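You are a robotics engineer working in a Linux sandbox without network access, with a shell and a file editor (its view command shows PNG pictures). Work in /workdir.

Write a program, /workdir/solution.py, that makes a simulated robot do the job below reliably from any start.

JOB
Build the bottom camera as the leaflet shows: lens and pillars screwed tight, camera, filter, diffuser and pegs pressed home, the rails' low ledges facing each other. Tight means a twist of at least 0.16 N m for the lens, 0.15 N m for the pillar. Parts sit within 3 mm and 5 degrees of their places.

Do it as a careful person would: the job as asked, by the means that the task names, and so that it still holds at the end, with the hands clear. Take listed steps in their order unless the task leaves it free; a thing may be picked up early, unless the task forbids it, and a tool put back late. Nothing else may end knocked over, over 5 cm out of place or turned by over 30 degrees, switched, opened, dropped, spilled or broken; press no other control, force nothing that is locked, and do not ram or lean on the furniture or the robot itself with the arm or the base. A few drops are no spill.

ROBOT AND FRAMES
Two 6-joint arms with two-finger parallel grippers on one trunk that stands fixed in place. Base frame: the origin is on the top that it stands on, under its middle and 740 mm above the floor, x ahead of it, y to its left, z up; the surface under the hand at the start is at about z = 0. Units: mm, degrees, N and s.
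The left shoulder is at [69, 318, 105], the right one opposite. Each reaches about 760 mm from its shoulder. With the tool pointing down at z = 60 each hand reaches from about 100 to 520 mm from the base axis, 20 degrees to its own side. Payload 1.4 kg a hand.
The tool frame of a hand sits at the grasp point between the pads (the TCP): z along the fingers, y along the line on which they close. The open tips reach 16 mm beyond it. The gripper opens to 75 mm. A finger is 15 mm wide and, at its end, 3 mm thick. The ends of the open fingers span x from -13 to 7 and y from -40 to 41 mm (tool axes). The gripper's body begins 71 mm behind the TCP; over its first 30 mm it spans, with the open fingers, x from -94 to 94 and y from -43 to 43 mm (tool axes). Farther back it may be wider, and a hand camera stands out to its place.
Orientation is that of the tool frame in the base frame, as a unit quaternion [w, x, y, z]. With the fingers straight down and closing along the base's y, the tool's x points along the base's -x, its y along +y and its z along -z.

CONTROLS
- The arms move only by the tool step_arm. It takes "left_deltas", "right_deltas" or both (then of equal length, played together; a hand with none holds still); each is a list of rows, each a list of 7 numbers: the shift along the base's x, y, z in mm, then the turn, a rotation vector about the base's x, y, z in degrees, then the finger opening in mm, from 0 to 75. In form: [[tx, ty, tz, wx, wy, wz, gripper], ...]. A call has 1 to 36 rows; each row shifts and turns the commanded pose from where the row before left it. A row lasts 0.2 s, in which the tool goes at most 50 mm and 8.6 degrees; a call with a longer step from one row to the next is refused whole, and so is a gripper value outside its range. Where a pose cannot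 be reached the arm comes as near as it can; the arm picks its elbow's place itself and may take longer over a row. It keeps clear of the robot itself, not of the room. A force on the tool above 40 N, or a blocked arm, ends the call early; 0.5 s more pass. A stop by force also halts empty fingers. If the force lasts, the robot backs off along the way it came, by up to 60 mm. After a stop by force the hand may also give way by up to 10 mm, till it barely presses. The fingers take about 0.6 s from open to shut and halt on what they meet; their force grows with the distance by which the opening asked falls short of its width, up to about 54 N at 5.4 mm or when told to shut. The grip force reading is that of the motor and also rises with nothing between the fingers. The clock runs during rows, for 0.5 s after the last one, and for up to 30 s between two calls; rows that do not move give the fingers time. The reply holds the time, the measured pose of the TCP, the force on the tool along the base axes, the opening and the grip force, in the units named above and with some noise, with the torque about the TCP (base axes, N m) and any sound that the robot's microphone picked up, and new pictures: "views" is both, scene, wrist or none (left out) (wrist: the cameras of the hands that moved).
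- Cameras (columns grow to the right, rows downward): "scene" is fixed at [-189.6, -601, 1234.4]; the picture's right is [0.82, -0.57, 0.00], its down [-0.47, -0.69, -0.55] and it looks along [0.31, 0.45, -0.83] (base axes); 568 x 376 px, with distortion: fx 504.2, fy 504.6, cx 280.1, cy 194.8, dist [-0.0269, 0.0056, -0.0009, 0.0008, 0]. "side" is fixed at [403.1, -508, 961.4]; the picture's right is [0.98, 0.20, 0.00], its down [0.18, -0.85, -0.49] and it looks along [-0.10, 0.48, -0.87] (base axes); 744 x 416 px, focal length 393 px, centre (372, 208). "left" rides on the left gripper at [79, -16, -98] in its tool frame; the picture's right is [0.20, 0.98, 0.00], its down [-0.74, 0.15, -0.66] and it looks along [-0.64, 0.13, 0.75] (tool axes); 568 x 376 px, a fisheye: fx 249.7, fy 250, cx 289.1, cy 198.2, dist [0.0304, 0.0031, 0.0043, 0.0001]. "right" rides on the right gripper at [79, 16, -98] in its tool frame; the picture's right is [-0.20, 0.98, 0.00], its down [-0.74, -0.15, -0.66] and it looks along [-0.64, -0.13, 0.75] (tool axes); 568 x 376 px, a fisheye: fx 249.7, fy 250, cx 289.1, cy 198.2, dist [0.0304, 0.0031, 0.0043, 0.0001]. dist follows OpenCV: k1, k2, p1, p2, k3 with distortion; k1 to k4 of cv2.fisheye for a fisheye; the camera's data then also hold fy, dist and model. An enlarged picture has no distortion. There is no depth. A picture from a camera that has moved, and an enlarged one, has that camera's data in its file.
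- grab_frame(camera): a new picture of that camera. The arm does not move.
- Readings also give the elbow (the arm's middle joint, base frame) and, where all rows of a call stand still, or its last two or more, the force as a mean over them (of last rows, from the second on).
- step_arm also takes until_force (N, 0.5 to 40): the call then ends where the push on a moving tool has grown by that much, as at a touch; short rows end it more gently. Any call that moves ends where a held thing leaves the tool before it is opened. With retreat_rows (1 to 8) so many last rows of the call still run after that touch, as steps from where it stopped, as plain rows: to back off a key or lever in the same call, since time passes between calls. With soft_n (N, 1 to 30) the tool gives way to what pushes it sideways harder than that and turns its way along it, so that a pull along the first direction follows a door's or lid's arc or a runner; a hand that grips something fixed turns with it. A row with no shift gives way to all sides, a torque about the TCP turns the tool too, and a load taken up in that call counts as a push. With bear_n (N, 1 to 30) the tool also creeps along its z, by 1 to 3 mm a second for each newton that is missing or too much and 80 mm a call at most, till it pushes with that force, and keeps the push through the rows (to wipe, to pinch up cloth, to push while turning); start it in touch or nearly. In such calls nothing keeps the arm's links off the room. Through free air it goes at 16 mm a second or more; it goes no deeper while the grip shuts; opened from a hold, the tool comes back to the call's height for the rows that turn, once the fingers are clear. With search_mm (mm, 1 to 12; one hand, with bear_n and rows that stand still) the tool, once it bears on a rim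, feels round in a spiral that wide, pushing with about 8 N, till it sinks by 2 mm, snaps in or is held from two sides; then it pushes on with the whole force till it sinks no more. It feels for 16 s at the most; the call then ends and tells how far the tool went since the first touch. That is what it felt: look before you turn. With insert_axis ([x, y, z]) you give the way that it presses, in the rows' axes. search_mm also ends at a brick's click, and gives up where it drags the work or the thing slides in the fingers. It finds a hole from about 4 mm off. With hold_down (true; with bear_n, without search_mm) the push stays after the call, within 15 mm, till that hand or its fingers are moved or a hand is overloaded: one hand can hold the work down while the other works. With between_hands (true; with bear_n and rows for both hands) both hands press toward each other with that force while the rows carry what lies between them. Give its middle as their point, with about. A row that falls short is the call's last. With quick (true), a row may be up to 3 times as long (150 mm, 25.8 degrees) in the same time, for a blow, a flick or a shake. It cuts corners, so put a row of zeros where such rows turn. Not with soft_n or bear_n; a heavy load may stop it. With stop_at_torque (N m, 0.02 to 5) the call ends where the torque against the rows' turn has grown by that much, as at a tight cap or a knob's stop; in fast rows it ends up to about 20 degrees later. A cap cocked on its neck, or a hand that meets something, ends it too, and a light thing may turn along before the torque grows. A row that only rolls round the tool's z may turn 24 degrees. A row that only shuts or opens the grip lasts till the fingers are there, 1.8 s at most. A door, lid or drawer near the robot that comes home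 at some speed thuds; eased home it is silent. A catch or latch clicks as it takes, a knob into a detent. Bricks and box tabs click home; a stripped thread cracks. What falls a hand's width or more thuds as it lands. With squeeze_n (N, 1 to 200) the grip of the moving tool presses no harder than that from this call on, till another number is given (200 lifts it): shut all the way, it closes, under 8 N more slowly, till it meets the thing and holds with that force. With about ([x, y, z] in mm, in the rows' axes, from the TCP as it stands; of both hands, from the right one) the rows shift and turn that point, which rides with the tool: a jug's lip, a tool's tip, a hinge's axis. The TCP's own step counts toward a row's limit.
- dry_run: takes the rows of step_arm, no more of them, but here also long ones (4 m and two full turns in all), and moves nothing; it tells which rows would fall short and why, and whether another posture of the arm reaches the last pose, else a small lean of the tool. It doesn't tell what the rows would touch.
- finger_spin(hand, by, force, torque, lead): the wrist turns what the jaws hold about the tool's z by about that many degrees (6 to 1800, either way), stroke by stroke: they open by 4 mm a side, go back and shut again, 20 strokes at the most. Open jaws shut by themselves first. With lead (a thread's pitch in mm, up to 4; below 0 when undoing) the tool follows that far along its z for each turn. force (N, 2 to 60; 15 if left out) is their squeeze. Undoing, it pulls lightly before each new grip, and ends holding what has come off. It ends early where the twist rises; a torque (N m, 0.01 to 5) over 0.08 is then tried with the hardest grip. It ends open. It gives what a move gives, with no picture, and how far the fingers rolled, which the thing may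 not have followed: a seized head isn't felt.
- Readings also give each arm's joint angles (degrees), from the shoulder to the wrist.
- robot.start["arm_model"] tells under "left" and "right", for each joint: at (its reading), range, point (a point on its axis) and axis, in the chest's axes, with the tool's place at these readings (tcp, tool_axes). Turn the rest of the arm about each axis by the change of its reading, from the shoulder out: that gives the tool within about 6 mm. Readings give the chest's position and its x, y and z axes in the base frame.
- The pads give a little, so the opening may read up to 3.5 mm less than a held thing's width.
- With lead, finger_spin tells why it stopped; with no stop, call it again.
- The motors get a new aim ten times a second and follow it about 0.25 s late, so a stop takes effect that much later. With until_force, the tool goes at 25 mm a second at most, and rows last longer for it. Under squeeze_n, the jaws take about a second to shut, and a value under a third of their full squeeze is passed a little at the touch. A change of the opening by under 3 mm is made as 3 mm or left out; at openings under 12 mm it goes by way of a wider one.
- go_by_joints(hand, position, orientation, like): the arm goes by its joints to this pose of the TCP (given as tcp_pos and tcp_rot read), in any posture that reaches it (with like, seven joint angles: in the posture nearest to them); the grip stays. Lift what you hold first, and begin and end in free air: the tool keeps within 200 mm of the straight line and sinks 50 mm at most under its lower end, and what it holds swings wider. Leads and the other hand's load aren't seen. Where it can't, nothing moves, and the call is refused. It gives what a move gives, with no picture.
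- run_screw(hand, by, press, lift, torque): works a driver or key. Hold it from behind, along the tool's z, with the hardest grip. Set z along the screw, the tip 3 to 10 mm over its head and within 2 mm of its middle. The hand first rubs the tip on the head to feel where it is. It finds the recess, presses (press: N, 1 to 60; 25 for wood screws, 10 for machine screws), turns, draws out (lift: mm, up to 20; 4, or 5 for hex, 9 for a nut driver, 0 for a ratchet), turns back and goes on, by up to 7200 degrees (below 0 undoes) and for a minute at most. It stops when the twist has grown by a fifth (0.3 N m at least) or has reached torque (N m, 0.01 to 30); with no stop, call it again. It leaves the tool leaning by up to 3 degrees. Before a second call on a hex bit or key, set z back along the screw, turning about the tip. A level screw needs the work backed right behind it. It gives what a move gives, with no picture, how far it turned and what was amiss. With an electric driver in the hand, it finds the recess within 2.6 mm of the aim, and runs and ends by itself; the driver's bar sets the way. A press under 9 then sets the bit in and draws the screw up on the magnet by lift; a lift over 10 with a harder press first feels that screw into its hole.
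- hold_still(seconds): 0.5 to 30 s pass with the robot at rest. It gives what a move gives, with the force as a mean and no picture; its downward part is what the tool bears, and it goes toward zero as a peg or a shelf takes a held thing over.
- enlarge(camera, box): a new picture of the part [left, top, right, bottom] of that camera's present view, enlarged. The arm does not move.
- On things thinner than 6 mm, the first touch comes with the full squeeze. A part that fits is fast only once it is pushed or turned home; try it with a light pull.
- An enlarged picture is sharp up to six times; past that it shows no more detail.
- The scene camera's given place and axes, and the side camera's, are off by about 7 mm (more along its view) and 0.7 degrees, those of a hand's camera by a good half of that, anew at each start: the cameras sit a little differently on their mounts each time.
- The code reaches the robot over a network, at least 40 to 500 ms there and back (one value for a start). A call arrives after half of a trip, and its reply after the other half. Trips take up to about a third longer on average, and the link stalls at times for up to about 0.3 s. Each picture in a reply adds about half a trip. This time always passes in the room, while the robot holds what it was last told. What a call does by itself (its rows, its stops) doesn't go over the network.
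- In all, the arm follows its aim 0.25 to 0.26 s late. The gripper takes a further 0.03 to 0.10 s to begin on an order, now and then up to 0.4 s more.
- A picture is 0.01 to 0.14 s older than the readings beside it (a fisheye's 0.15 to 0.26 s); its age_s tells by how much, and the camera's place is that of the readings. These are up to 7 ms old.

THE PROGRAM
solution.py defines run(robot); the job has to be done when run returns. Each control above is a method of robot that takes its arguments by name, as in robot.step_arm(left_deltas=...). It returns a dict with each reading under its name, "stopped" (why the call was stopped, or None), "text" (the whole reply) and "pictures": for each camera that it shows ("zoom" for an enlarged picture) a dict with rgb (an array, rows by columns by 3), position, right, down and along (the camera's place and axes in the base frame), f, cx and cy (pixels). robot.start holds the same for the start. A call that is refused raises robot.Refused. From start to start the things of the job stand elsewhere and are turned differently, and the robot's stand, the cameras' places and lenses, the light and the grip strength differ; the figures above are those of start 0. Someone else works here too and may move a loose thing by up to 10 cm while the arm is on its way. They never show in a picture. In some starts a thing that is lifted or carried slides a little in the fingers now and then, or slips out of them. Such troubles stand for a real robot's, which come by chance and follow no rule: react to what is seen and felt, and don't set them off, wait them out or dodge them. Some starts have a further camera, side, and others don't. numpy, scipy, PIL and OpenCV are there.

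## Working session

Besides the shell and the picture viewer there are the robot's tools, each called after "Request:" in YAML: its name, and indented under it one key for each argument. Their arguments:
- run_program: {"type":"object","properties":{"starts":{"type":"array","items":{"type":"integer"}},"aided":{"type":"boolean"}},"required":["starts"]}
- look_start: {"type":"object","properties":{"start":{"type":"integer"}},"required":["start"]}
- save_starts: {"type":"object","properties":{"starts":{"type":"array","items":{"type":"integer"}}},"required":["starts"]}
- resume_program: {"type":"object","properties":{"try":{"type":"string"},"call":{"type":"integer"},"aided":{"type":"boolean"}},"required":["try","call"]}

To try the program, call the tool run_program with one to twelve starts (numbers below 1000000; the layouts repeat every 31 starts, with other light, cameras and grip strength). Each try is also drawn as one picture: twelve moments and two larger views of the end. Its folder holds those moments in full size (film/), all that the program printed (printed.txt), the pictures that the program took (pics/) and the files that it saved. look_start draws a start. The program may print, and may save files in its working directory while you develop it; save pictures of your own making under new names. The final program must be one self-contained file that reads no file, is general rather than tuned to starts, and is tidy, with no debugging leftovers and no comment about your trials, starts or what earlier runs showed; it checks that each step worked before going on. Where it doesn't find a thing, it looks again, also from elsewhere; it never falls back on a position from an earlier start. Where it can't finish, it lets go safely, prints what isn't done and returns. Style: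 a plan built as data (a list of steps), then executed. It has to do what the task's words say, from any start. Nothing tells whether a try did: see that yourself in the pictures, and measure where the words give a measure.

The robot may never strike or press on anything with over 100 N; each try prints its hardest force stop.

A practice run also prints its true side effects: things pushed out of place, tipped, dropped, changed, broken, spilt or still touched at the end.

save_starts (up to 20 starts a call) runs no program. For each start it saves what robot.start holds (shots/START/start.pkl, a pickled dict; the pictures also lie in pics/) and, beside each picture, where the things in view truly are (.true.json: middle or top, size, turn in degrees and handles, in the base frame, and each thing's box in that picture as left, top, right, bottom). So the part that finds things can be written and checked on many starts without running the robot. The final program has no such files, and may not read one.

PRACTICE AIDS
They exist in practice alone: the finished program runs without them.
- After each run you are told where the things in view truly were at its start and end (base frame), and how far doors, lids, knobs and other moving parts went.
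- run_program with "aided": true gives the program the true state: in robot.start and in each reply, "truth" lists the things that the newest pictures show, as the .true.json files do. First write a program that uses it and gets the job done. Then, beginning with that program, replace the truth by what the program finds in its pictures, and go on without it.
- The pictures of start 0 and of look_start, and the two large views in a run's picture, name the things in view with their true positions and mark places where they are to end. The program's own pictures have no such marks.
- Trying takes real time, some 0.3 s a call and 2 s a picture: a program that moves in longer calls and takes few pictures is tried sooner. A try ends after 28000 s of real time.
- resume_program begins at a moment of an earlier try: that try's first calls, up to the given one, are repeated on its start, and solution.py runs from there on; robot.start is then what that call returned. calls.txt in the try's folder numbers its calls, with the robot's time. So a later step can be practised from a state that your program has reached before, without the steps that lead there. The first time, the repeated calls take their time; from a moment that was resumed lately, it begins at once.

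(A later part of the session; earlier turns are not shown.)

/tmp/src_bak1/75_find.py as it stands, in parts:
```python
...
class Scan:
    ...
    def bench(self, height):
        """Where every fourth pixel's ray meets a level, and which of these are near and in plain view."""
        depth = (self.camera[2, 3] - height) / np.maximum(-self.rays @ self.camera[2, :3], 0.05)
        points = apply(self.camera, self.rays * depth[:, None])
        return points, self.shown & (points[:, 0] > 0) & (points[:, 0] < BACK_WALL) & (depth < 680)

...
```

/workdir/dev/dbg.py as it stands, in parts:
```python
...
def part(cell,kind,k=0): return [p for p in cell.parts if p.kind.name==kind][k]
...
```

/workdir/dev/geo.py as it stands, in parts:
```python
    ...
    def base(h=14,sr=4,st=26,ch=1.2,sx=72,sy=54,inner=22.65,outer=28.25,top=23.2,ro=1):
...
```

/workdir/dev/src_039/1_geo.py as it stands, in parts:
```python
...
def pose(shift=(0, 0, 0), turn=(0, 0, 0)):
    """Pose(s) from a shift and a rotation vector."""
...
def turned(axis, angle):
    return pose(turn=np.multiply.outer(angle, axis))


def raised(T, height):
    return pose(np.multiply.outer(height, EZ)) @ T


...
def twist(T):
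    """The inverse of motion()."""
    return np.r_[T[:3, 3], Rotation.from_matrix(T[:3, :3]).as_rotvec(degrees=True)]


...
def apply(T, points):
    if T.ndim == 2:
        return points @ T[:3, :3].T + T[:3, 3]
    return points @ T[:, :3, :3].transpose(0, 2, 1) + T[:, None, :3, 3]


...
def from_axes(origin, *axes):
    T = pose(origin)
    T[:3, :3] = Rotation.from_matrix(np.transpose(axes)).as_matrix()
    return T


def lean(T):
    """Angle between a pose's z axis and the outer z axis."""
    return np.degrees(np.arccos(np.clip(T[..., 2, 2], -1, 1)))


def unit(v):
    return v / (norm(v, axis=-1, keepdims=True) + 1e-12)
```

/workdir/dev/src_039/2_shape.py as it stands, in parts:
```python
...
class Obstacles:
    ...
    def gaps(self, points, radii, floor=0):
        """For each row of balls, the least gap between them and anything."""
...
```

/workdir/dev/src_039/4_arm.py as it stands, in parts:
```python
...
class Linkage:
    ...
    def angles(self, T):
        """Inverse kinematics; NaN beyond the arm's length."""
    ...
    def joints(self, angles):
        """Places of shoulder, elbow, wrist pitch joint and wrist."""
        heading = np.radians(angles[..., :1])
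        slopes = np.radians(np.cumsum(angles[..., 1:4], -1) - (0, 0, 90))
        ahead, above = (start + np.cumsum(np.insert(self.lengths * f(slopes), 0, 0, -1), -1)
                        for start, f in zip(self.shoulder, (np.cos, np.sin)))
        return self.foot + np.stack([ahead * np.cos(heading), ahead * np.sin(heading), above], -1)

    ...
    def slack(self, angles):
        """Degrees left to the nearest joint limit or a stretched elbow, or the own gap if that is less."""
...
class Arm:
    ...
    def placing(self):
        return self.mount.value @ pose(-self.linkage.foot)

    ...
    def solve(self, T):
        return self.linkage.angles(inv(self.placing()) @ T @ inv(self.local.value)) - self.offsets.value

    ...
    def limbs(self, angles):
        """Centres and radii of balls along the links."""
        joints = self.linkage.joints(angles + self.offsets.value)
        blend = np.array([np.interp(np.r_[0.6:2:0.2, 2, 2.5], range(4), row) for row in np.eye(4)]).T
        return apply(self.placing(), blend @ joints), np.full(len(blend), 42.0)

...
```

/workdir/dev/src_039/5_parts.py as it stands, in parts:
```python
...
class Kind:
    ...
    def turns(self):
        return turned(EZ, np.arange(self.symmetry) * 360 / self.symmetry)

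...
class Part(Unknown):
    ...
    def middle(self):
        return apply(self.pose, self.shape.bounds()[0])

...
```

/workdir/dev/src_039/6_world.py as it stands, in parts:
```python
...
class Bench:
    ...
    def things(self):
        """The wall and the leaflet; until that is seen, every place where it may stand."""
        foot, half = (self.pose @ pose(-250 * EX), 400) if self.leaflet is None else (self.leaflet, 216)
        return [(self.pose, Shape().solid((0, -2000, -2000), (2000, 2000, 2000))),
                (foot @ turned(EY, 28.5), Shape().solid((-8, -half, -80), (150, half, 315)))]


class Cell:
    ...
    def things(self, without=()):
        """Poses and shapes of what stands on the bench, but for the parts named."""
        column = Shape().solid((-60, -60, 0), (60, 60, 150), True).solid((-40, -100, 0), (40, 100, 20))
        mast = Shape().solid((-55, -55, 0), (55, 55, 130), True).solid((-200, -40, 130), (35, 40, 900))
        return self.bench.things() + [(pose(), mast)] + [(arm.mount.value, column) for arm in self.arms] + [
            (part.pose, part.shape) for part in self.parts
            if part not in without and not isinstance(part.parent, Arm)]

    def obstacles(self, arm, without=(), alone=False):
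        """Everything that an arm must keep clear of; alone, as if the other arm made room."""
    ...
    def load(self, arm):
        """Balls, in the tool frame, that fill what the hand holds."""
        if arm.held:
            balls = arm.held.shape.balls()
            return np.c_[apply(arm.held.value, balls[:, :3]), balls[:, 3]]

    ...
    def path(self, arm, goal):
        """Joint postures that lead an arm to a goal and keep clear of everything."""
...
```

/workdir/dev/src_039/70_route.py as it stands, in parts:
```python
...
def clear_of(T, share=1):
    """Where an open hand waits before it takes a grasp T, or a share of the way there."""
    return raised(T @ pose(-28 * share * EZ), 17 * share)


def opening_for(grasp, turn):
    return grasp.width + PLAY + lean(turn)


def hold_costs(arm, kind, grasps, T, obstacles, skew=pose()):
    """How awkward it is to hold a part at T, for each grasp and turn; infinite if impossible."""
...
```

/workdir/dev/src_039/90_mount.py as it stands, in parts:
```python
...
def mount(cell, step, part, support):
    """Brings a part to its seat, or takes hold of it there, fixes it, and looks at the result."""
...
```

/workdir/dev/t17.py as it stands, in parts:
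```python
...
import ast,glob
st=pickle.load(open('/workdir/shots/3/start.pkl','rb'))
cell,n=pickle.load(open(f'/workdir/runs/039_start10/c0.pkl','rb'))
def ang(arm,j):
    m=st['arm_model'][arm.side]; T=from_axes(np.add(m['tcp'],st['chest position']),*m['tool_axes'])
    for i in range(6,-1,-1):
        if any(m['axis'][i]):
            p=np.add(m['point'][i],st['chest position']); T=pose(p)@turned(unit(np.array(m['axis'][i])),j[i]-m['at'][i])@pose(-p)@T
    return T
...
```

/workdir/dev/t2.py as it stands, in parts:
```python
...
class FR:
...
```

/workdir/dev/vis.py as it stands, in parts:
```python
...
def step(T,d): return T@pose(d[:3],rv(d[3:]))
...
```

```bash
cd /workdir; grep -E "^(35[6-9]|36[0-2]) " runs/039_start14/texts.txt | cut -c1-250; awk '/STEP 1 /,/STEP 2 /' runs/039_start14/log.txt | grep -E "REL|PUSH|TEXT|TROUBLE|ROUTE|STROKE| camera \[" | cut -c1-170 | tail -26;  ls runs/039_start14/ov | awk -F. '$1>=353 && $1<=400' | tr '\n' ' '; ls runs/039_start14/film | head -30; sed -n 1,12p runs/039_start14/calls.txt | cut -c1-150
```

```text
356 enlarge {'camera': 'right'} []
357 step_arm {'right_deltas': (10, [-20.0, -15.0, -24.9, -4.1, 5.9, -0.0])} [] ('r', [38.7, 5.6, 0.0, 103.9, 38.4, 93.1, 10.5], [-2.0, -0.2, 11.8], [-0.06, -0.1, -0.06], 36.7)
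358 step_arm {'right_deltas': (6, [-11.2, -7.7, -10.6, -2.6, 3.8, 0.1])} [] ('r', [38.7, 6.0, 0.0, 103.4, 39.2, 93.0, 10.5], [-3.4, -0.3, 15.9], [-0.03, -0.12, -0.05], 36.7)
359 step_arm {'right_deltas': (9, [-24.2, -17.7, -14.6, -3.6, 5.1, 0.1])} ['heard: snap'] ('r', [38.7, 5.6, 0.0, 104.7, 38.5, 92.8, 10.2], [0.8, 2.2, 19.2], [-0.11, -0.17, 0.0], 36.7)
360 step_arm {'right_deltas': (11, [50.4, 37.3, 53.8, 11.1, -15.0, 0.1])} ['heard: pop'] ('r', [38.7, 4.7, 0.0, 105.0, 37.2, 92.9, 10.0], [2.0, 2.4, 6.1], [-0.1, 0.04, 0.01], 36.7)
361 step_arm {'right_deltas': (3, [0.0, 0.0, 0.0, 0.0, -0.0, -0.0]), 'squeeze_n': 200} [] ('r', [38.7, 4.7, 0.0, 105.5, 38.7, 92.9, 10.0], [-1.1, 1.1, 1.7], [0.02, -0.03, 0.04], 50.7)
362 step_arm {'right_deltas': (8, [4.6, 1.7, 42.8, 1.6, -2.6, -0.0])} [] ('r', [38.4, 4.3, 0.0, 101.1, 43.6, 92.9, 9.7], [-0.7, 0.9, -2.7], [0.1, -0.06, -0.02], 50.7)
[143 558] ROUTE lens [('right', 18, array([ 343., -202.,   17.,  122.,   11., -122.])), ('right', 23, array([ 221., -294.,    0.,    0.,    0.,  123.])), ('right', 1, arr
[204 701]    REL hover [-0.01  0.38  9.27  0.14 -0.02  0.19] lens [371, -58, 88] yaw -53 tilt 2 z [63, 113]
[207 707]    REL down [-0.61  0.26  3.24  0.09  1.2   0.02] lens [371, -58, 83] yaw -54 tilt 0 z [59, 107]
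[222 741] TROUBLE the hand doesn't get to where it is sent
[243 783]    TEXT step_arm heard: pop
[244 785]    TEXT step_arm heard: snap
[252 802]     1440 lens [371, -58, 82] yaw -54 tilt 0 z [58, 106] camera [371, -58, 37] yaw 179 tilt 0 z [14, 59]
[254 814]    STROKE 29 0.09 [-3.1 -1.7  0. ] ['pop', 'snap']
[262 832]     1222.5 lens [371, -58, 82] yaw 89 tilt 0 z [58, 106] camera [371, -58, 37] yaw 179 tilt 0 z [14, 59]
[264 844]    STROKE 29 0.09 [-2.3 -1.4 -0.4] ['pop', 'snap']
[274 866]     1005.0 lens [371, -58, 81] yaw -127 tilt 0 z [57, 105] camera [371, -58, 37] yaw 179 tilt 0 z [14, 59]
[276 878]    STROKE 29 0.1 [-3.1 -2.6  0.7] ['pop', 'snap']
[286 900]     787.5 lens [371, -58, 81] yaw 16 tilt 0 z [57, 105] camera [371, -58, 37] yaw 179 tilt 0 z [14, 59]
[288 912]    STROKE 29 0.07 [-2.1 -0.6  0.8] ['pop', 'snap']
[298 934]     570.0 lens [371, -58, 81] yaw 160 tilt 0 z [57, 105] camera [371, -58, 37] yaw 179 tilt 0 z [14, 59]
[300 946]    STROKE 29 0.05 [-2.1  0.2  0.4] ['pop', 'snap']
[306 960]     352.5 lens [371, -58, 80] yaw -57 tilt 0 z [56, 104] camera [371, -58, 37] yaw 179 tilt 0 z [14, 59]
[308 972]    STROKE 29 0.1 [-2.4 -0.7 -0.2] ['pop', 'snap']
[314 987]     135.0 lens [371, -58, 80] yaw 86 tilt 0 z [56, 104] camera [371, -58, 37] yaw 179 tilt 0 z [14, 59]
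[316 997]    STROKE 20 0.25 [-1.2 -0.6 -0.1] ['pop', 'snap']
[324 1011]     -15.0 lens [371, -58, 79] yaw -45 tilt 0 z [55, 103] camera [371, -58, 37] yaw 179 tilt 0 z [14, 59]
[326 1019]    STROKE 8 0.31 [-3.3 -2.2  0.9] ['pop', 'snap']
[331 1026]    REL END [ 0.79  0.5  -0.11  0.64 -0.99  0.01] lens [371, -58, 79] yaw -53 tilt 0 z [55, 103]
0353.jpg 0356.jpg 0364.jpg 0366.jpg 0383.jpg 0386.jpg 0390.jpg 0392.jpg 0394.jpg 00_0s.png
01_39s.png
02_83s.png
03_141s.png
04_265s.png
05_402s.png
06_572s.png
07_793s.png
08_1101s.png
09_1287s.png
10_1504s.png
11_1707s.png
1 2.3 s go_by_joints
2 3.8 s step_arm
3 4.1 s enlarge
4 6.3 s step_arm
5 6.7 s enlarge
6 9.5 s step_arm
7 10.6 s go_by_joints
8 12.0 s step_arm
9 12.5 s enlarge
10 14.7 s step_arm
11 15.1 s enlarge
12 17.8 s step_arm
```

```bash
cd /workdir; for a in "14 (24[0-5])" "40 (28[5-9]|29[01])" "40 (36[2-6])" "34 (29[7-9]|30[0-2])" "34 (35[1-5])"; do set -- $a; grep -E "^$2 " runs/039_start$1/texts.txt | grep -v enlarge | sed -E "s/step_arm \{'(left|right)_deltas': //; s/\('[lr]', \[[^]]*\], /(/" | cut -c1-170; echo; done; awk '/STEP 2 /,/STEP 3 /' runs/039_start15/log.txt | grep -E "REL|PUSH|TEXT|TROUBLE|ROUTE" | cut -c1-150
```

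```text
240 (12, [1.9, 3.5, -26.7, 0.5, -0.5, 0.1])} [] ([4.7, 2.9, 0.9], [-0.03, 0.08, 0.04], 46.6)
242 (3, [0.0, 0.0, 0.0, -0.0, -0.0, 0.0]), 'squeeze_n': 200} [] ([4.7, 2.3, 0.4], [0.02, 0.21, 0.04], 32.6)
243 (2, [-2.1, -1.5, -8.3, -0.9, 1.1, -0.0])} ['heard: pop'] ([4.5, 2.6, 2.7], [-0.02, 0.13, 0.03], 32.6)
244 (3, [0.0, 0.0, 0.0, 0.0, 0.0, -0.0]), 'squeeze_n': 200} ['heard: snap'] ([0.9, 0.9, 1.1], [0.07, 0.0, 0.01], 46.6)
245 (13, [5.9, 1.0, 5.4, 0.2, -3.9, 75.8])} [] ([-3.9, -2.0, -1.9], [0.08, 0.01, -0.04], 46.6)

285 (8, [0.1, -0.5, 0.1, -0.1, 0.1, -0.1])} [] ([1.6, 2.1, 0.8], [-0.04, 0.03, -0.06], 32.5)
287 (4, [-1.3, 2.6, -11.5, -0.8, 1.5, 0.9])} ['heard: pop'] ([-1.7, -0.8, 3.7], [0.08, -0.15, -0.05], 32.5)
288 (5, [1.0, -6.4, 0.4, -0.7, -1.1, -1.0])} [] ([0.9, 2.6, 4.6], [-0.06, 0.08, -0.04], 32.5)
290 (1, [-0.1, -0.8, -0.4, 0.0, -0.0, 0.1])} [] ([3.4, 2.8, 5.8], [-0.09, 0.12, -0.03], 32.5)
291 (3, [0.0, 0.0, 0.0, -0.0, -0.0, -0.0]), 'squeeze_n': 200} ['heard: snap'] ([-0.2, 0.6, -0.8], [0.0, -0.03, 0.0], 46.5)

363 (3, [0.0, 0.0, 0.0, -0.0, 0.0, 0.0]), 'squeeze_n': 25} [] ([2.4, 1.4, 1.6], [-0.03, 0.06, 0.1], 33.2)
364 (13, [13.3, 0.8, -10.9, 0.7, -0.7, -59.9])} ['heard: pop'] ([3.0, 1.3, 7.0], [0.0, 0.03, 0.58], 33.2)
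365 (2, [-8.1, -0.7, 2.9, 0.7, 1.2, 3.8])} [] ([4.3, 0.4, 5.7], [-0.22, 0.15, 0.33], 33.2)
366 (3, [0.0, 0.0, 0.0, 0.0, -0.0, 0.0]), 'squeeze_n': 200} ['heard: snap'] ([1.5, 0.8, 0.9], [0.0, 0.03, 0.0], 47.1)

298 (3, [-2.8, -2.1, -6.8, -0.1, 0.0, -0.8])} [] ([0.4, -0.6, 2.5], [0.21, 0.04, 0.0], 32.7)
299 (6, [5.2, 8.3, -0.8, 1.3, -1.9, 0.9])} ['heard: pop'] ([2.8, -3.5, 4.9], [0.06, 0.17, 0.02], 32.7)
301 (1, [0.8, 1.5, 0.0, 0.1, -0.1, 0.1])} [] ([1.2, -2.9, 2.7], [0.07, 0.17, 0.03], 32.7)
302 (3, [0.0, 0.0, 0.0, -0.0, 0.0, -0.0]), 'squeeze_n': 200} ['heard: snap'] ([1.4, -2.3, 1.4], [-0.01, 0.08, 0.06], 46.7)

352 (3, [0.0, 0.0, 0.0, -0.0, 0.0, 0.0]), 'squeeze_n': 9} [] ([2.3, 0.6, 2.7], [-0.07, 0.13, -0.03], 33.4)
353 (36, [-8.2, 7.0, -5.1, 5.0, 4.3, -240.4])} ['heard: pop'] ([0.9, -2.4, 5.2], [-0.17, 0.03, 0.07], 33.4)
354 (1, [-1.0, -1.1, -0.4, -0.7, 0.2, 0.2])} [] ([0.0, -2.2, 4.9], [-0.12, -0.01, 0.05], 33.4)
355 (3, [0.0, 0.0, 0.0, 0.0, 0.0, -0.0]), 'squeeze_n': 200} ['heard: snap'] ([0.9, -0.3, 0.9], [-0.01, -0.01, 0.02], 47.1)

[256 785] ROUTE filter [('left', 1, array([ 345.,  168.,   95.,   -1.,   -1., -107.]))] 2.4
[275 826]    REL hover [-0.17 -0.16 12.9  -0.21  0.22 -0.04] filter [334, 173, 113] yaw -144 tilt 1 z [107, 120]
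[278 831]    REL down [ 0.08 -0.04  1.78  0.14  0.42  0.03] filter [334, 173, 103] yaw -144 tilt 1 z [96, 109]
[279 834]    PUSH 10 [1.7 0.6 9.2] [343.19 169.13 112.03] []
[280 836]    PUSH 16 [-2.9  1.6 13.7] [343.33 169.9  111.28] []
[281 837]    PUSH 22 [-0.1 -0.1 16.8] [343.53 170.1  111.18] []
[282 839]    TEXT step_arm heard: snap
[282 839]    PUSH 27 [-0.5  1.2 20.5] [343.15 170.39 110.08] ['snap']
[283 841]    TEXT step_arm heard: pop
[284 842]    TEXT step_arm heard: snap
[287 846]    REL END [-0.11 -0.16  0.55 -0.68  1.09 60.  ] filter [334, 174, 101] yaw -144 tilt 0 z [95, 107]
```

```bash
cd /workdir; grep -ohE "heard: [^']*'" runs/0[23]*/texts.txt | sort | uniq -c | sort -rn; cd dev; cat > t19.py <<'E'
from t2 import *
R=FR(); cell=load(R,'039_start8/c6.pkl'); mounted=[cell.parts[i] for i in cell.mounted]
p=[q for q in cell.parts if q.kind is PILLAR and q not in mounted][0]; base=part(cell,'base'); step=PLAN[6]
print(twist(p.pose),p.middle,'leaflet',twist(cell.bench.leaflet),'base',twist(base.pose))
for q in cell.parts: print(q.kind.name,q.middle.round(),end='; ')
ob={a:cell.obstacles(a,[p],alone=True) for a in cell.arms}
for T,K in ((p.pose,p.kind.skews),(base.pose@step.place,step.leeway)):
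    for a in cell.arms: print(a.side,np.min([hold_costs(a,p.kind,p.kind.grasps,T,ob[a],k).min(1) for k in K],0).round(1))
E
python t19.py
```

```text
    127 heard: snap'
     36 heard: pop'
     19 heard: thud'
[ 650.06  169.66   13.02  105.28   36.36 -105.33] [613.47 140.96  13.04] leaflet [ 511.54 -150.85    0.      0.      0.     -3.31] base [ 300.44 -154.1     0.05   -0.08    0.11   87.51]
base [ 300. -154.   13.]; plate [ 247. -389.   23.]; peg holder [447. 127.   7.]; peg [447.  52.  39.]; peg [447. 102.  39.]; peg [447. 153.  39.]; peg [448. 202.  39.]; ring light [ 249. -574.   14.]; diffuser [ 538. -479.    8.]; rail [ 406. -364.    8.]; rail [328. -18.   8.]; camera [ 300. -154.   37.]; filter [ 300. -154.  102.]; lens [ 301. -154.   79.]; pillar [358. -84.  60.]; pillar [248. -79.  61.]; pillar [613. 141.  13.]; pillar [ 351. -230.   61.]; left [inf inf inf inf inf inf inf inf inf inf inf inf inf inf inf inf inf inf inf inf inf inf inf]
right [inf inf inf inf inf inf inf inf inf inf inf inf inf inf inf inf inf inf inf inf inf inf inf]
left [inf inf inf inf inf inf inf 1.4 inf 1.4 inf 1.2 inf 1.  inf inf inf inf inf inf inf inf inf]
right [0.  0.3 0.4 0.7 0.8 1.3 1.4 2.  2.  2.4 2.2 2.6 2.4 3.  2.7 inf inf inf inf inf inf inf inf]
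```

```bash
cd /workdir/dev; cat >> t19.py <<'E'
a=cell.arms[0]; print(twist(a.mount.value),a.offsets.value)
rows=[]
for k in p.kind.skews:
  for gi,g in enumerate(p.kind.grasps):
    tools=p.pose@p.kind.turns@k@g.tool
    A=a.solve(np.array([tools,clear_of(tools,.35),clear_of(tools),raised(tools,LIFT)])); s=a.linkage.slack(A[[0,3]]).min(0)
    for t in np.flatnonzero(s>-8):
        near,far=a.gaps(np.nan_to_num(A[:3,t]),ob[a],opening_for(g,k))
        if near.min()>-6 and far.min()>-6: rows.append((gi,round(180-lean(g.tool)),round(lean(k)),t,s[t].round(1),near.round(1),far.round(1),A[0,t].round(),tools[t,:3,2].round(2)))
for r in rows: print(*r)
E
python t19.py | tail -n +7; python t2.py 8; python - <<'E'
import sys; sys.path.insert(0,'/workdir'); import os; os.chdir('/workdir'); import lay
print([(t['centre'],t['yaw']) for t in lay.things(8) if t['name']=='pillar'])
E
grep -c "heard.*heard" ../runs/0[23]*/texts.txt | grep -v :0
```

```text
8 40 0 13 44.7 [-0.1  4.4 -2.5] [ 3.2 -0.6 11.3] [-25.  48. -68.  59.  38. -55.] [ 0.71  0.34 -0.62]
8 40 0 14 56.0 [-4.4  7.  10.2] [3.5 3.8 4.4] [-23.  54. -84.  80.  32. -60.] [ 0.8   0.22 -0.56]
10 48 0 13 37.9 [-0.  10.2  4.7] [11.   8.1  6.4] [-22.  46. -61.  50.  30. -56.] [ 0.64  0.26 -0.72]
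10 48 0 14 57.9 [-4.4  7.9 19.3] [10.7  7.4 -4.5] [-20.  54. -80.  73.  23. -59.] [ 0.76  0.12 -0.64]
12 55 0 13 30.6 [ 0.1 13.8 11.6] [18.4 14.6 10.2] [-20.  44. -55.  42.  23. -56.] [ 0.58  0.19 -0.79]
12 55 0 14 53.2 [-4.2  8.7 27.7] [12.9  6.   3.8] [-18.  53. -76.  66.  15. -59.] [ 0.7   0.03 -0.71]
14 62 0 13 21.5 [ 0.4 14.7 18.9] [22.6 17.6 22.1] [-18.  40. -46.  34.  16. -55.] [ 0.51  0.11 -0.85]
14 62 0 14 47.4 [-4.   9.4 30. ] [16.  10.7 20.5] [-15.  51. -70.  60.   8. -58.] [ 0.64 -0.06 -0.76]
15 75 0 2 -0.1 [-2.9  6.6 22.7] [17.8 19.7 17.8] [-20.  52. -75.  57.  -1. 118.] [ 0.5  -0.22 -0.84]
16 75 0 14 33.1 [-3.4 10.8 30. ] [17.8 22.5 30. ] [-11.  44. -57.  46.  -6. -54.] [ 0.5  -0.22 -0.84]
17 90 0 1 -6.2 [ 2.3  4.8 15.5] [ 8.  16.8 25.3] [-18.  34. -34.  12.  -7. 124.] [ 0.16 -0.2  -0.97]
17 90 0 2 -6.0 [-2.3 12.2 24.3] [21.8 26.6 29.8] [-15.  48. -63.  40. -16. 124.] [ 0.31 -0.39 -0.87]
17 90 0 3 -3.3 [-5.8  7.  16.3] [16.6 16.8 13.7] [-13.  54. -82.  67. -25. 121.] [ 0.44 -0.56 -0.71]
18 90 0 14 3.5 [-2.3 12.2 30. ] [30. 30. 30.] [ -8.  30. -30.  23. -19. -49.] [ 0.31 -0.39 -0.87]
18 90 0 15 34.9 [-5.8  7.  30. ] [19.7 27.8 30. ] [ -5.  40. -58.  52. -30. -51.] [ 0.44 -0.56 -0.71]
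12 55 15 13 14.1 [-1.5 12.   6.3] [-0.1 10.6  6.9] [-21.  37. -40.  26.  27. -72.] [ 0.48  0.29 -0.83]
14 62 15 13 7.2 [-1.2 13.5 15.1] [ 6.7 17.3 18.9] [-19.  35. -34.  21.  20. -71.] [ 0.43  0.19 -0.88]
18 90 15 14 12.0 [-6.   8.4 30. ] [30. 30. 30.] [ -7.  33. -37.  27. -19. -63.] [ 0.31 -0.39 -0.87]
12 55 15 12 10.6 [ 4.2  1.7 -2.9] [9.4 5.4 8.3] [-22.  35. -37.  28.  25. -38.] [ 0.53  0.22 -0.82]
12 55 15 13 41.1 [-1.7 11.6 11.5] [7.8 4.1 3.4] [-19.  48. -64.  55.  17. -40.] [ 0.65  0.06 -0.75]
14 62 15 13 30.4 [-1.5 12.5 17. ] [ 6.6  2.  16.7] [-17.  44. -55.  44.  11. -40.] [ 0.57  0.01 -0.82]
16 75 15 13 -3.4 [-0.9 14.  27.3] [16.3 22.1 30. ] [-14.  30. -26.  20.   2. -38.] [ 0.39 -0.09 -0.92]
14 62 30 12 -2.0 [5.  4.1 4.8] [-0.2  1.  19. ] [-19.  31. -27.  22.  13. -23.] [ 0.46  0.07 -0.88]
16 75 30 13 0.7 [-2.1 12.7 23.9] [13.  14.4 30. ] [-14.  32. -29.  23.  -2. -23.] [ 0.41 -0.16 -0.9 ]
8 26 cam1:5 len3:14a232/0 fil1:2 pil2:8a232/0 pil3:13a247/0 pil3:15a240/0 pil2:15a232/0 pla1:1 rin1:3 dif1:2 peg1:7 peg1:5 peg1:2 rai1:7 rai1:6
[([328.0, 359.0, 13.0], -96.0), ([554.0, 243.0, 13.0], 9.0), ([350.0, 170.0, 13.0], -48.0), ([608.0, 142.0, 13.0], -141.0)]
```

```bash
cd /workdir/dev; grep -h "leant" ../runs/0*/texts.txt | cut -c1-330 | head -12; grep -l leant ../runs/0*/texts.txt; cat > t20.py <<'E'
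from t2 import *
import ast
st=pickle.load(open('/workdir/shots/3/start.pkl','rb'))
def ang(arm,j):
    m=st['arm_model'][arm.side]; T=from_axes(np.add(m['tcp'],st['chest position']),*m['tool_axes'])
    for i in range(6,-1,-1):
        if any(m['axis'][i]):
            p=np.add(m['point'][i],st['chest position']); T=pose(p)@turned(unit(np.array(m['axis'][i])),j[i]-m['at'][i])@pose(-p)@T
    return arm.linkage.angles(T)
R=FR(); cell=load(R,'039_start33/c3.pkl'); f=part(cell,'filter'); print(f.middle, cell.arms[0].linkage.lengths)
for l in open('/workdir/runs/039_start33/texts.txt'):
    n=int(l.split()[0])
    if 358<=n<=372 and "('" in l[-140:]:
        t=ast.literal_eval(l[l.rindex("('"):]); a=cell.arms[t[0]=='r']; q=ang(a,t[1]); c,r=a.limbs(q[None]); J=apply(a.placing(),a.linkage.joints(q+a.offsets.value))
        top=apply(f.pose,np.array([0,0,12.])); u=unit(J[2]-J[1]); d=top-J[1]; side=unit(np.cross(EZ,u)); up=np.cross(u,side)
        print(n,q.round(),'gap',cell.obstacles(a,alone=True).gaps(c,r).round(),'filter top: along',round(d@u),'side',round(d@side),'up',round(d@up),t[2],J[1:].round().tolist())
E
python t20.py
```

```text
364 step_arm {'left_deltas': (4, [3.0, 8.2, -12.5, 4.9, 10.4, 7.0])} ['the left forearm leant on something, up to 9 N'] ('l', [17.4, -5.5, 0.0, 145.9, 52.4, 36.7, 74.1], [-1.7, -3.7, 2.1], [-0.01, -0.11, -0.02], 25.0)
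366 step_arm {'left_deltas': (10, [0.4, -2.8, -16.3, -0.9, -2.8, -0.7])} ['the left forearm leant on something, up to 18 N', 'heard: pop'] ('l', [17.6, -3.1, 0.0, 149.2, 44.9, 35.8, 75.6], [-0.6, 0.5, 0.2], [-0.05, -0.04, -0.04], 25.0)
368 step_arm {'left_deltas': (11, [-0.1, 2.5, -0.8, 0.7, 1.7, 0.1])} ['the left forearm leant on something, up to 9 N'] ('l', [16.2, -0.8, 0.0, 148.3, 48.5, 36.2, 74.4], [3.0, 2.7, -1.7], [-0.05, 0.02, -0.01], 25.0)
370 step_arm {'left_deltas': (11, [0.2, -0.6, 0.1, -0.3, -0.9, -0.2])} ['the left forearm leant on something, up to 8 N'] ('l', [16.5, -0.8, 0.0, 148.6, 47.2, 35.8, 74.3], [3.1, 1.4, -2.2], [-0.08, 0.01, -0.05], 25.0)
../runs/039_start33/texts.txt
[322.6  243.88 102.42] [263.99 252.31  74.06]
358 [  46.   83. -110.   53.   24.  -35.] gap [30.] filter top: along 206 side -235 up -183 [-0.5, 1.1, 2.1] [[87.0, 341.0, 366.0], [245.0, 499.0, 249.0], [270.0, 522.0, 183.0]]
360 [  46.   83. -110.   53.   25.  -35.] gap [30.] filter top: along 206 side -235 up -183 [-1.3, -0.2, 1.7] [[87.0, 341.0, 366.0], [245.0, 499.0, 249.0], [270.0, 522.0, 183.0]]
361 [  46.   85. -107.   47.   25.  -36.] gap [30.] filter top: along 197 side -234 up -200 [-1.1, 1.0, -3.1] [[81.0, 334.0, 367.0], [247.0, 499.0, 273.0], [271.0, 522.0, 207.0]]
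363 [ -20.   98. -131.   25.  -53.  -68.] gap [30.] filter top: along 381 side 44 up -61 [-0.5, -1.1, 0.5] [[38.0, 302.0, 366.0], [237.0, 228.0, 230.0], [230.0, 232.0, 156.0]]
364 [ -17.   96. -132.   24.  -53.  -74.] gap [30.] filter top: along 379 side 30 up -42 [-1.7, -3.7, 2.1] [[47.0, 299.0, 367.0], [240.0, 238.0, 218.0], [228.0, 243.0, 145.0]]
366 [ -18.   93. -135.   31.  -54.  -76.] gap [30.] filter top: along 373 side 31 up -13 [-0.6, 0.5, 0.2] [[57.0, 296.0, 368.0], [236.0, 239.0, 199.0], [225.0, 243.0, 126.0]]
368 [ -16.   91. -135.   28.  -54.  -74.] gap [27.] filter top: along 367 side 24 up -11 [3.0, 2.7, -1.7] [[67.0, 293.0, 369.0], [243.0, 242.0, 195.0], [227.0, 247.0, 123.0]]
370 [ -17.   91. -135.   29.  -54.  -74.] gap [28.] filter top: along 367 side 25 up -9 [3.1, 1.4, -2.2] [[67.0, 293.0, 369.0], [242.0, 241.0, 194.0], [227.0, 246.0, 122.0]]
372 [ -17.   89. -135.   30.  -55.  -73.] gap [27.] filter top: along 361 side 25 up -1 [0.0, 2.9, 7.2] [[75.0, 290.0, 369.0], [244.0, 241.0, 187.0], [227.0, 246.0, 115.0]]
```

```bash
cd /workdir; wc -l dev/src/*; cat dev/build.py; cat dev/sub.py; cat dev/dbg.py
```

```text
    93 dev/src/1_geo.py
   326 dev/src/2_shape.py
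   238 dev/src/3_vision.py
   263 dev/src/4_arm.py
   148 dev/src/5_parts.py
   276 dev/src/6_world.py
    91 dev/src/70_route.py
   300 dev/src/75_find.py
    97 dev/src/8_hand.py
   289 dev/src/90_mount.py
  2121 total
import glob,sys
src=''.join(open(f).read() for f in sorted(glob.glob('/workdir/dev/src/[0-9]*.py')))
open('/workdir/dev/main.py','w').write(src.rstrip()+'\n')
import glob
def sub(p,*pairs):
    p=glob.glob('/workdir/dev/src/'+p+'*')[0] if '/' not in p else p
    s=open(p).read()
    for a,b in pairs:
        assert a in s,(p,a)
        s=s.replace(a,b)
    open(p,'w').write(s)
import sys,os,time,pickle; sys.path.insert(0,'/workdir/dev'); sys.path.insert(0,'/workdir')
os.environ['OMP_NUM_THREADS']=os.environ['OPENBLAS_NUM_THREADS']='1'
import main
from main import *
cv2.setNumThreads(1)
np.set_printoptions(precision=2,suppress=True,linewidth=200)
KINDS={'camera base':BASE,'camera':CAMERA,'lens':LENS,'lens filter':FILTER,'pillar':PILLAR,'brass peg':PEG,'carrier plate':PLATE,'ring light':LIGHT,'diffuser ring':DIFFUSER,'board rail':RAIL}
def truepose(t):
    R=turned(EZ,t['yaw'])@turned(EY,90 if t['tilt']>45 else 0); return pose(np.array(t['centre'])-R[:3,2]*t['size'][2]/2)@R
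class Log:
    def __init__(s,robot):
        s.robot=robot; s.start=robot.start; s.Refused=robot.Refused; s.last=robot.start; s.n=0; s.truth=robot.start.get('truth'); s.f=open('log.txt','w'); s.g=open('texts.txt','w'); s.pic=0; s.t0=time.time(); s.wall=4200; s.troubles=99
    def p(s,*a):
        print('[%d %.0f]'%(s.n,s.last['t']),*a,file=s.f,flush=True)
        if isinstance(a[0],str) and a[0]=='TROUBLE':
            s.troubles-=1
            if s.troubles<=0: raise SystemExit
    def tr(s,p): return terr(None,s,p).split(' est')[0]
    def rel(s,p,goal,tag=''): s.p('   REL',tag,twist(inv(goal)@p.pose),s.tr(p))
    def __getattr__(s,n):
        def f(**k):
            if time.time()-s.t0>s.wall: s.p('WALL LIMIT'); raise SystemExit
            r=getattr(s.robot,n)(**k); s.n+=1
            if 'left_tcp_pos' in r: s.last=r
            if r.get('truth'): s.truth=r['truth']
            x=[l for l in r['text'].split('\n') if not re.match(r"stops so far|(left|right)(_(tcp|force|mean|wrist|grip|grasp|joint|elbow)| joints allow)|chest|t:|truth|picture",l) and l.strip()]
            if n in('enlarge','grab_frame'): x=[]
            print(s.n,n,{a:((len(b),np.sum(b,0)[:6].round(1).tolist()) if 'deltas' in a else b) for a,b in k.items() if a!='box'},x,*[(h[0],r[h+'_joint angles'],r[h+'_force'],r[h+'_wrist_torque'],r[h+'_grip_width']) for h in ('left','right') if h+'_force' in r and (h+'_deltas' in k or k.get('hand')==h)],file=s.g,flush=True)
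            if x: s.p('   TEXT',n,' | '.join(x)[:400])
            return r
        return f
def overlay(cell,arm,view,parts):
    im=np.ascontiguousarray((255*(view.rgb[:,:,::-1]/255)**.75).astype(np.uint8))
    for part in parts:
        T=inv(arm.camera_place.pose)@part.pose; P,_=part.shape.edges(inv(T)[:3,3],view.focal[0]); X=apply(T,P); X=X[view.shows(X)]
        if len(X) and not isinstance(part.shape,Fingers): X=X[~cell.hidden(arm,X,[part])]
        for u in view.pixels(X): cv2.circle(im,tuple((u*16).astype(int)),18,(0,0,255) if part.parent is not arm else (255,0,255),-1,cv2.LINE_AA,4)
    return im
def hook(R):
    os.makedirs('ov',exist_ok=True)
    obs,fit0=Cell.observe,View.fit
    def fit(s,*a,**k): R.fit=fit0(s,*a,**k); return R.fit
    def observe(s,arm,view,part,*a,**k):
        before=inv(arm.camera_place.pose)@part.pose; t0=time.process_time()
        r=obs(s,arm,view,part,*a,**k); f=R.fit
        if f: R.p('     obs',part.kind.name,'OK ' if r else 'BAD','q%.2f v%.1f s%.0f'%(f.quality,f.share,f.surprise),difference(arm.camera_place.pose@f.pose,arm.camera_place.pose@before),'%.2fs'%(time.process_time()-t0))
        view.__dict__.setdefault('seen',[]).append(part)
        cv2.imwrite('ov/%04d.jpg'%R.n,overlay(s,arm,view,view.seen),[1,85])
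        return r
    Cell.observe=observe; View.fit=fit
def terr(cell,R,part):
    T=[t for t in R.truth or [] if KINDS.get(t['name']) is part.kind]
    if not T: return 'no truth'
    c=apply(part.pose,EZ*T[0]['size'][2]/2); t=min(T,key=lambda t:norm(c-t['centre']))
    I=lambda v:np.array(v,int).tolist()
    return f"{part.kind.name} {I(t['centre'])} yaw {I(t['yaw'])} tilt {t['tilt']} z {I(t['foot_top_z'])} est {c.round(1)} lean {lean(part.pose):.1f}"
def save(cell,R,name):
    for o in [cell]+cell.arms: o.robot=None
    pickle.dump((cell,R.n),open(f'{name}.pkl','wb'))
    for o in [cell]+cell.arms: o.robot=R
    R.p('CHECKPOINT',name)
def load(R,path):
    cell,R.n=pickle.load(open('/workdir/runs/'+path,'rb'))
    for o in [cell]+cell.arms: o.robot=R
    K={k.name:k for k in [*KINDS.values(),HOLDER]}
    for p in cell.parts: p.kind=K[p.kind.name]
    return cell
def part(cell,kind,k=0): return [p for p in cell.parts if p.kind.name==kind][k]
def resync(cell,R,p):
    T=[t for t in R.truth if KINDS.get(t['name']) is p.kind]
    t=min(T,key=lambda t:norm(p.middle-t['centre'])); p.reset(truepose(t),resting(1,1))
def rel(cell,R,p,goal):
    R.p('   REL',p.kind.name,twist(inv(goal)@p.pose),'|',terr(cell,R,p).split(' est')[0])
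def st(R,a,tag=''):
    R.p('   ST',tag,'pos',a.pose[:3,3],'aim-read',difference(a.aim,a.read_pose()),'F',a.reading('force'),'T',a.reading('wrist_torque'),'w',a.reading('grip_width'),a.reading('grasp_force'))
def bring(cell,R,p,goal):
    t=time.process_time(); legs=route(cell,p,goal()); R.p('ROUTE',[(a.side,n,twist(T).round()) for a,n,T in legs],round(route.cost,1),round(time.process_time()-t,1))
    for a,n,T in legs[:-1]:
        pick(cell,a,p,n); R.p(terr(cell,R,p), twist(p.value@p.kind.grasps[n].tool))
        set_down(cell,a,n,T); R.p(terr(cell,R,p))
    a,n,_=legs[-1]
    pick(cell,a,p,n); R.p(terr(cell,R,p), twist(p.value@p.kind.grasps[n].tool))
    turn=easiest_turn(cell,a,p,n,goal()); return a,n,turn,lambda h: raised(goal()@turn,h)@inv(p.value)
def report(cell,R):
    import lay; cwd=os.getcwd(); s=int(cwd.split('start')[-1])%31; os.chdir('/workdir'); T=lay.things(s); os.chdir(cwd)
    R.p('BENCH',twist(cell.bench.pose),'leaflet',cell.bench.leaflet is not None and twist(inv(cell.bench.pose)@cell.bench.leaflet)); o=[]
    for p in cell.parts:
        C=[t for t in T if KINDS.get(t['name']) is p.kind]
        if not C: o.append(f'{p.kind.name} {p.middle.round()}'); continue
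        c=apply(p.pose,EZ*C[0]['size'][2]/2); t=min(C,key=lambda t:norm(c-t['centre'])); yaw=np.degrees(np.arctan2(p.pose[1,0],p.pose[0,0]))
        o.append(f"{p.kind.name} {norm(c-t['centre']):.0f}"+(f" y{(yaw-t['yaw']+90)%360-90:.0f}" if p.kind is RAIL else ''))
    R.p('STOCK','; '.join(o))
def go(robot,resume=None,steps=None,stop=99,wall=4200,troubles=6):
    R=Log(robot); R.wall=wall; R.troubles=troubles; hook(R); t0=time.process_time(); sv0,co0=main.survey,main.carry_out
    if resume:
        cell=load(R,resume+'.pkl'); mounted=[cell.parts[i] for i in cell.mounted]
        for a in cell.arms: a.grasp=None
        main.Cell=lambda robot: cell; main.survey=lambda *a: None
    else:
        def survey(cell,stock):
            try: sv0(cell,stock)
            finally: report(cell,R)
            cell.mounted=[]; save(cell,R,'c0')
        main.survey=survey; mounted=[]
    def carry_out(cell,step,done):
        i=len(done)
        if i<len(mounted): return mounted[i]
        if i>=stop: raise SystemExit
        p=co0(cell,step,done); cell.mounted=[cell.parts.index(q) for q in done+[p]]; save(cell,R,'c%d'%(i+1)); return p
    main.carry_out=carry_out
    try: main.run(R)
    except SystemExit: pass
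    except Exception: import traceback; R.p('CRASH',traceback.format_exc()); print('CRASH')
    R.p('FINISHED cpu',round(time.process_time()-t0))
def goal_of(cell,kind,k=0):
    step=[s for s in PLAN if s.kind is kind][k%sum(s.kind is kind for s in PLAN)]
    return (part(cell,'base').pose if step.on is BASE else goal_of(cell,step.on)[0])@step.place,step
def drops(robot,kinds,wall=1500,resume=None):
    R=Log(robot); R.wall=wall; hook(R); rng=np.random.default_rng(int(os.getcwd().split('start')[-1]))
    try:
        if resume: cell=load(R,resume+'.pkl')
        else:
            cell=Cell(R)
            try: survey(cell,STOCK)
            finally: report(cell,R)
            cell.mounted=[]; save(cell,R,'c0')
        count={}
        for kind in kinds:
            k=count[kind]=count.get(kind,-1)+1; P=[p for p in cell.parts if p.kind is kind]; p=P[k%len(P)]; goal,step=goal_of(cell,kind,k)
            for attempt in range(3):
              try:
                if attempt: recover(cell); locate(cell,p)
                a,g,T=route(cell,p,goal,step.leeway)[0]; pick(cell,a,p,g)
                T=T@easiest_turn(cell,a,p,g,T,step.leeway); way=cell.path(a,a.solve(raised(T,30)@inv(p.value)))
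                share=rng.choice([0,.25,.25,.5,1]); mid=a.angles+share*(way[0]-a.angles)
                if share: a.follow([mid],35,rest=0)
                R.p('DROP',kind.name,share,p.middle); a.set_grip(g.width+7); break
              except (Trouble,R.Refused) as e: R.p('TROUBLE0',e)
            for attempt in range(3):
              try:
                recover(cell)
                if not isinstance(p.parent,Arm): locate(cell,p)
                R.p('FOUND',terr(cell,R,p)); save(cell,R,'d%d'%R.n)
                a,g,T=route(cell,p,goal,step.leeway)[0]
                if a.held is not p: pick(cell,a,p,g)
                R.p('PICKED',terr(cell,R,p),'zdot %.2f'%p.pose[2,2])
                for T in stopovers(cell,p,cell.obstacles(a,[p],alone=True),60,also=[pose()]*(kind in (RAIL,PLATE))):
                    if np.isfinite(hold_costs(a,kind,[a.grasp],T,cell.obstacles(a,[p],alone=True)).min()): set_down(cell,a,T); break
                R.p('DONE',kind.name,a.held); break
              except (Trouble,R.Refused) as e:
                R.p('TROUBLE1',e,[(t['centre'],t['tilt']) for t in R.truth if KINDS.get(t['name']) is kind])
                if 'be found' in str(e): break
            for a in cell.arms:
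                if a.held: a.set_grip(75); cell.parts.remove(a.held); a.held=None
    except SystemExit: pass
    except Exception: import traceback; R.p('CRASH',traceback.format_exc()); print('CRASH')
    R.p('FINISHED')
```

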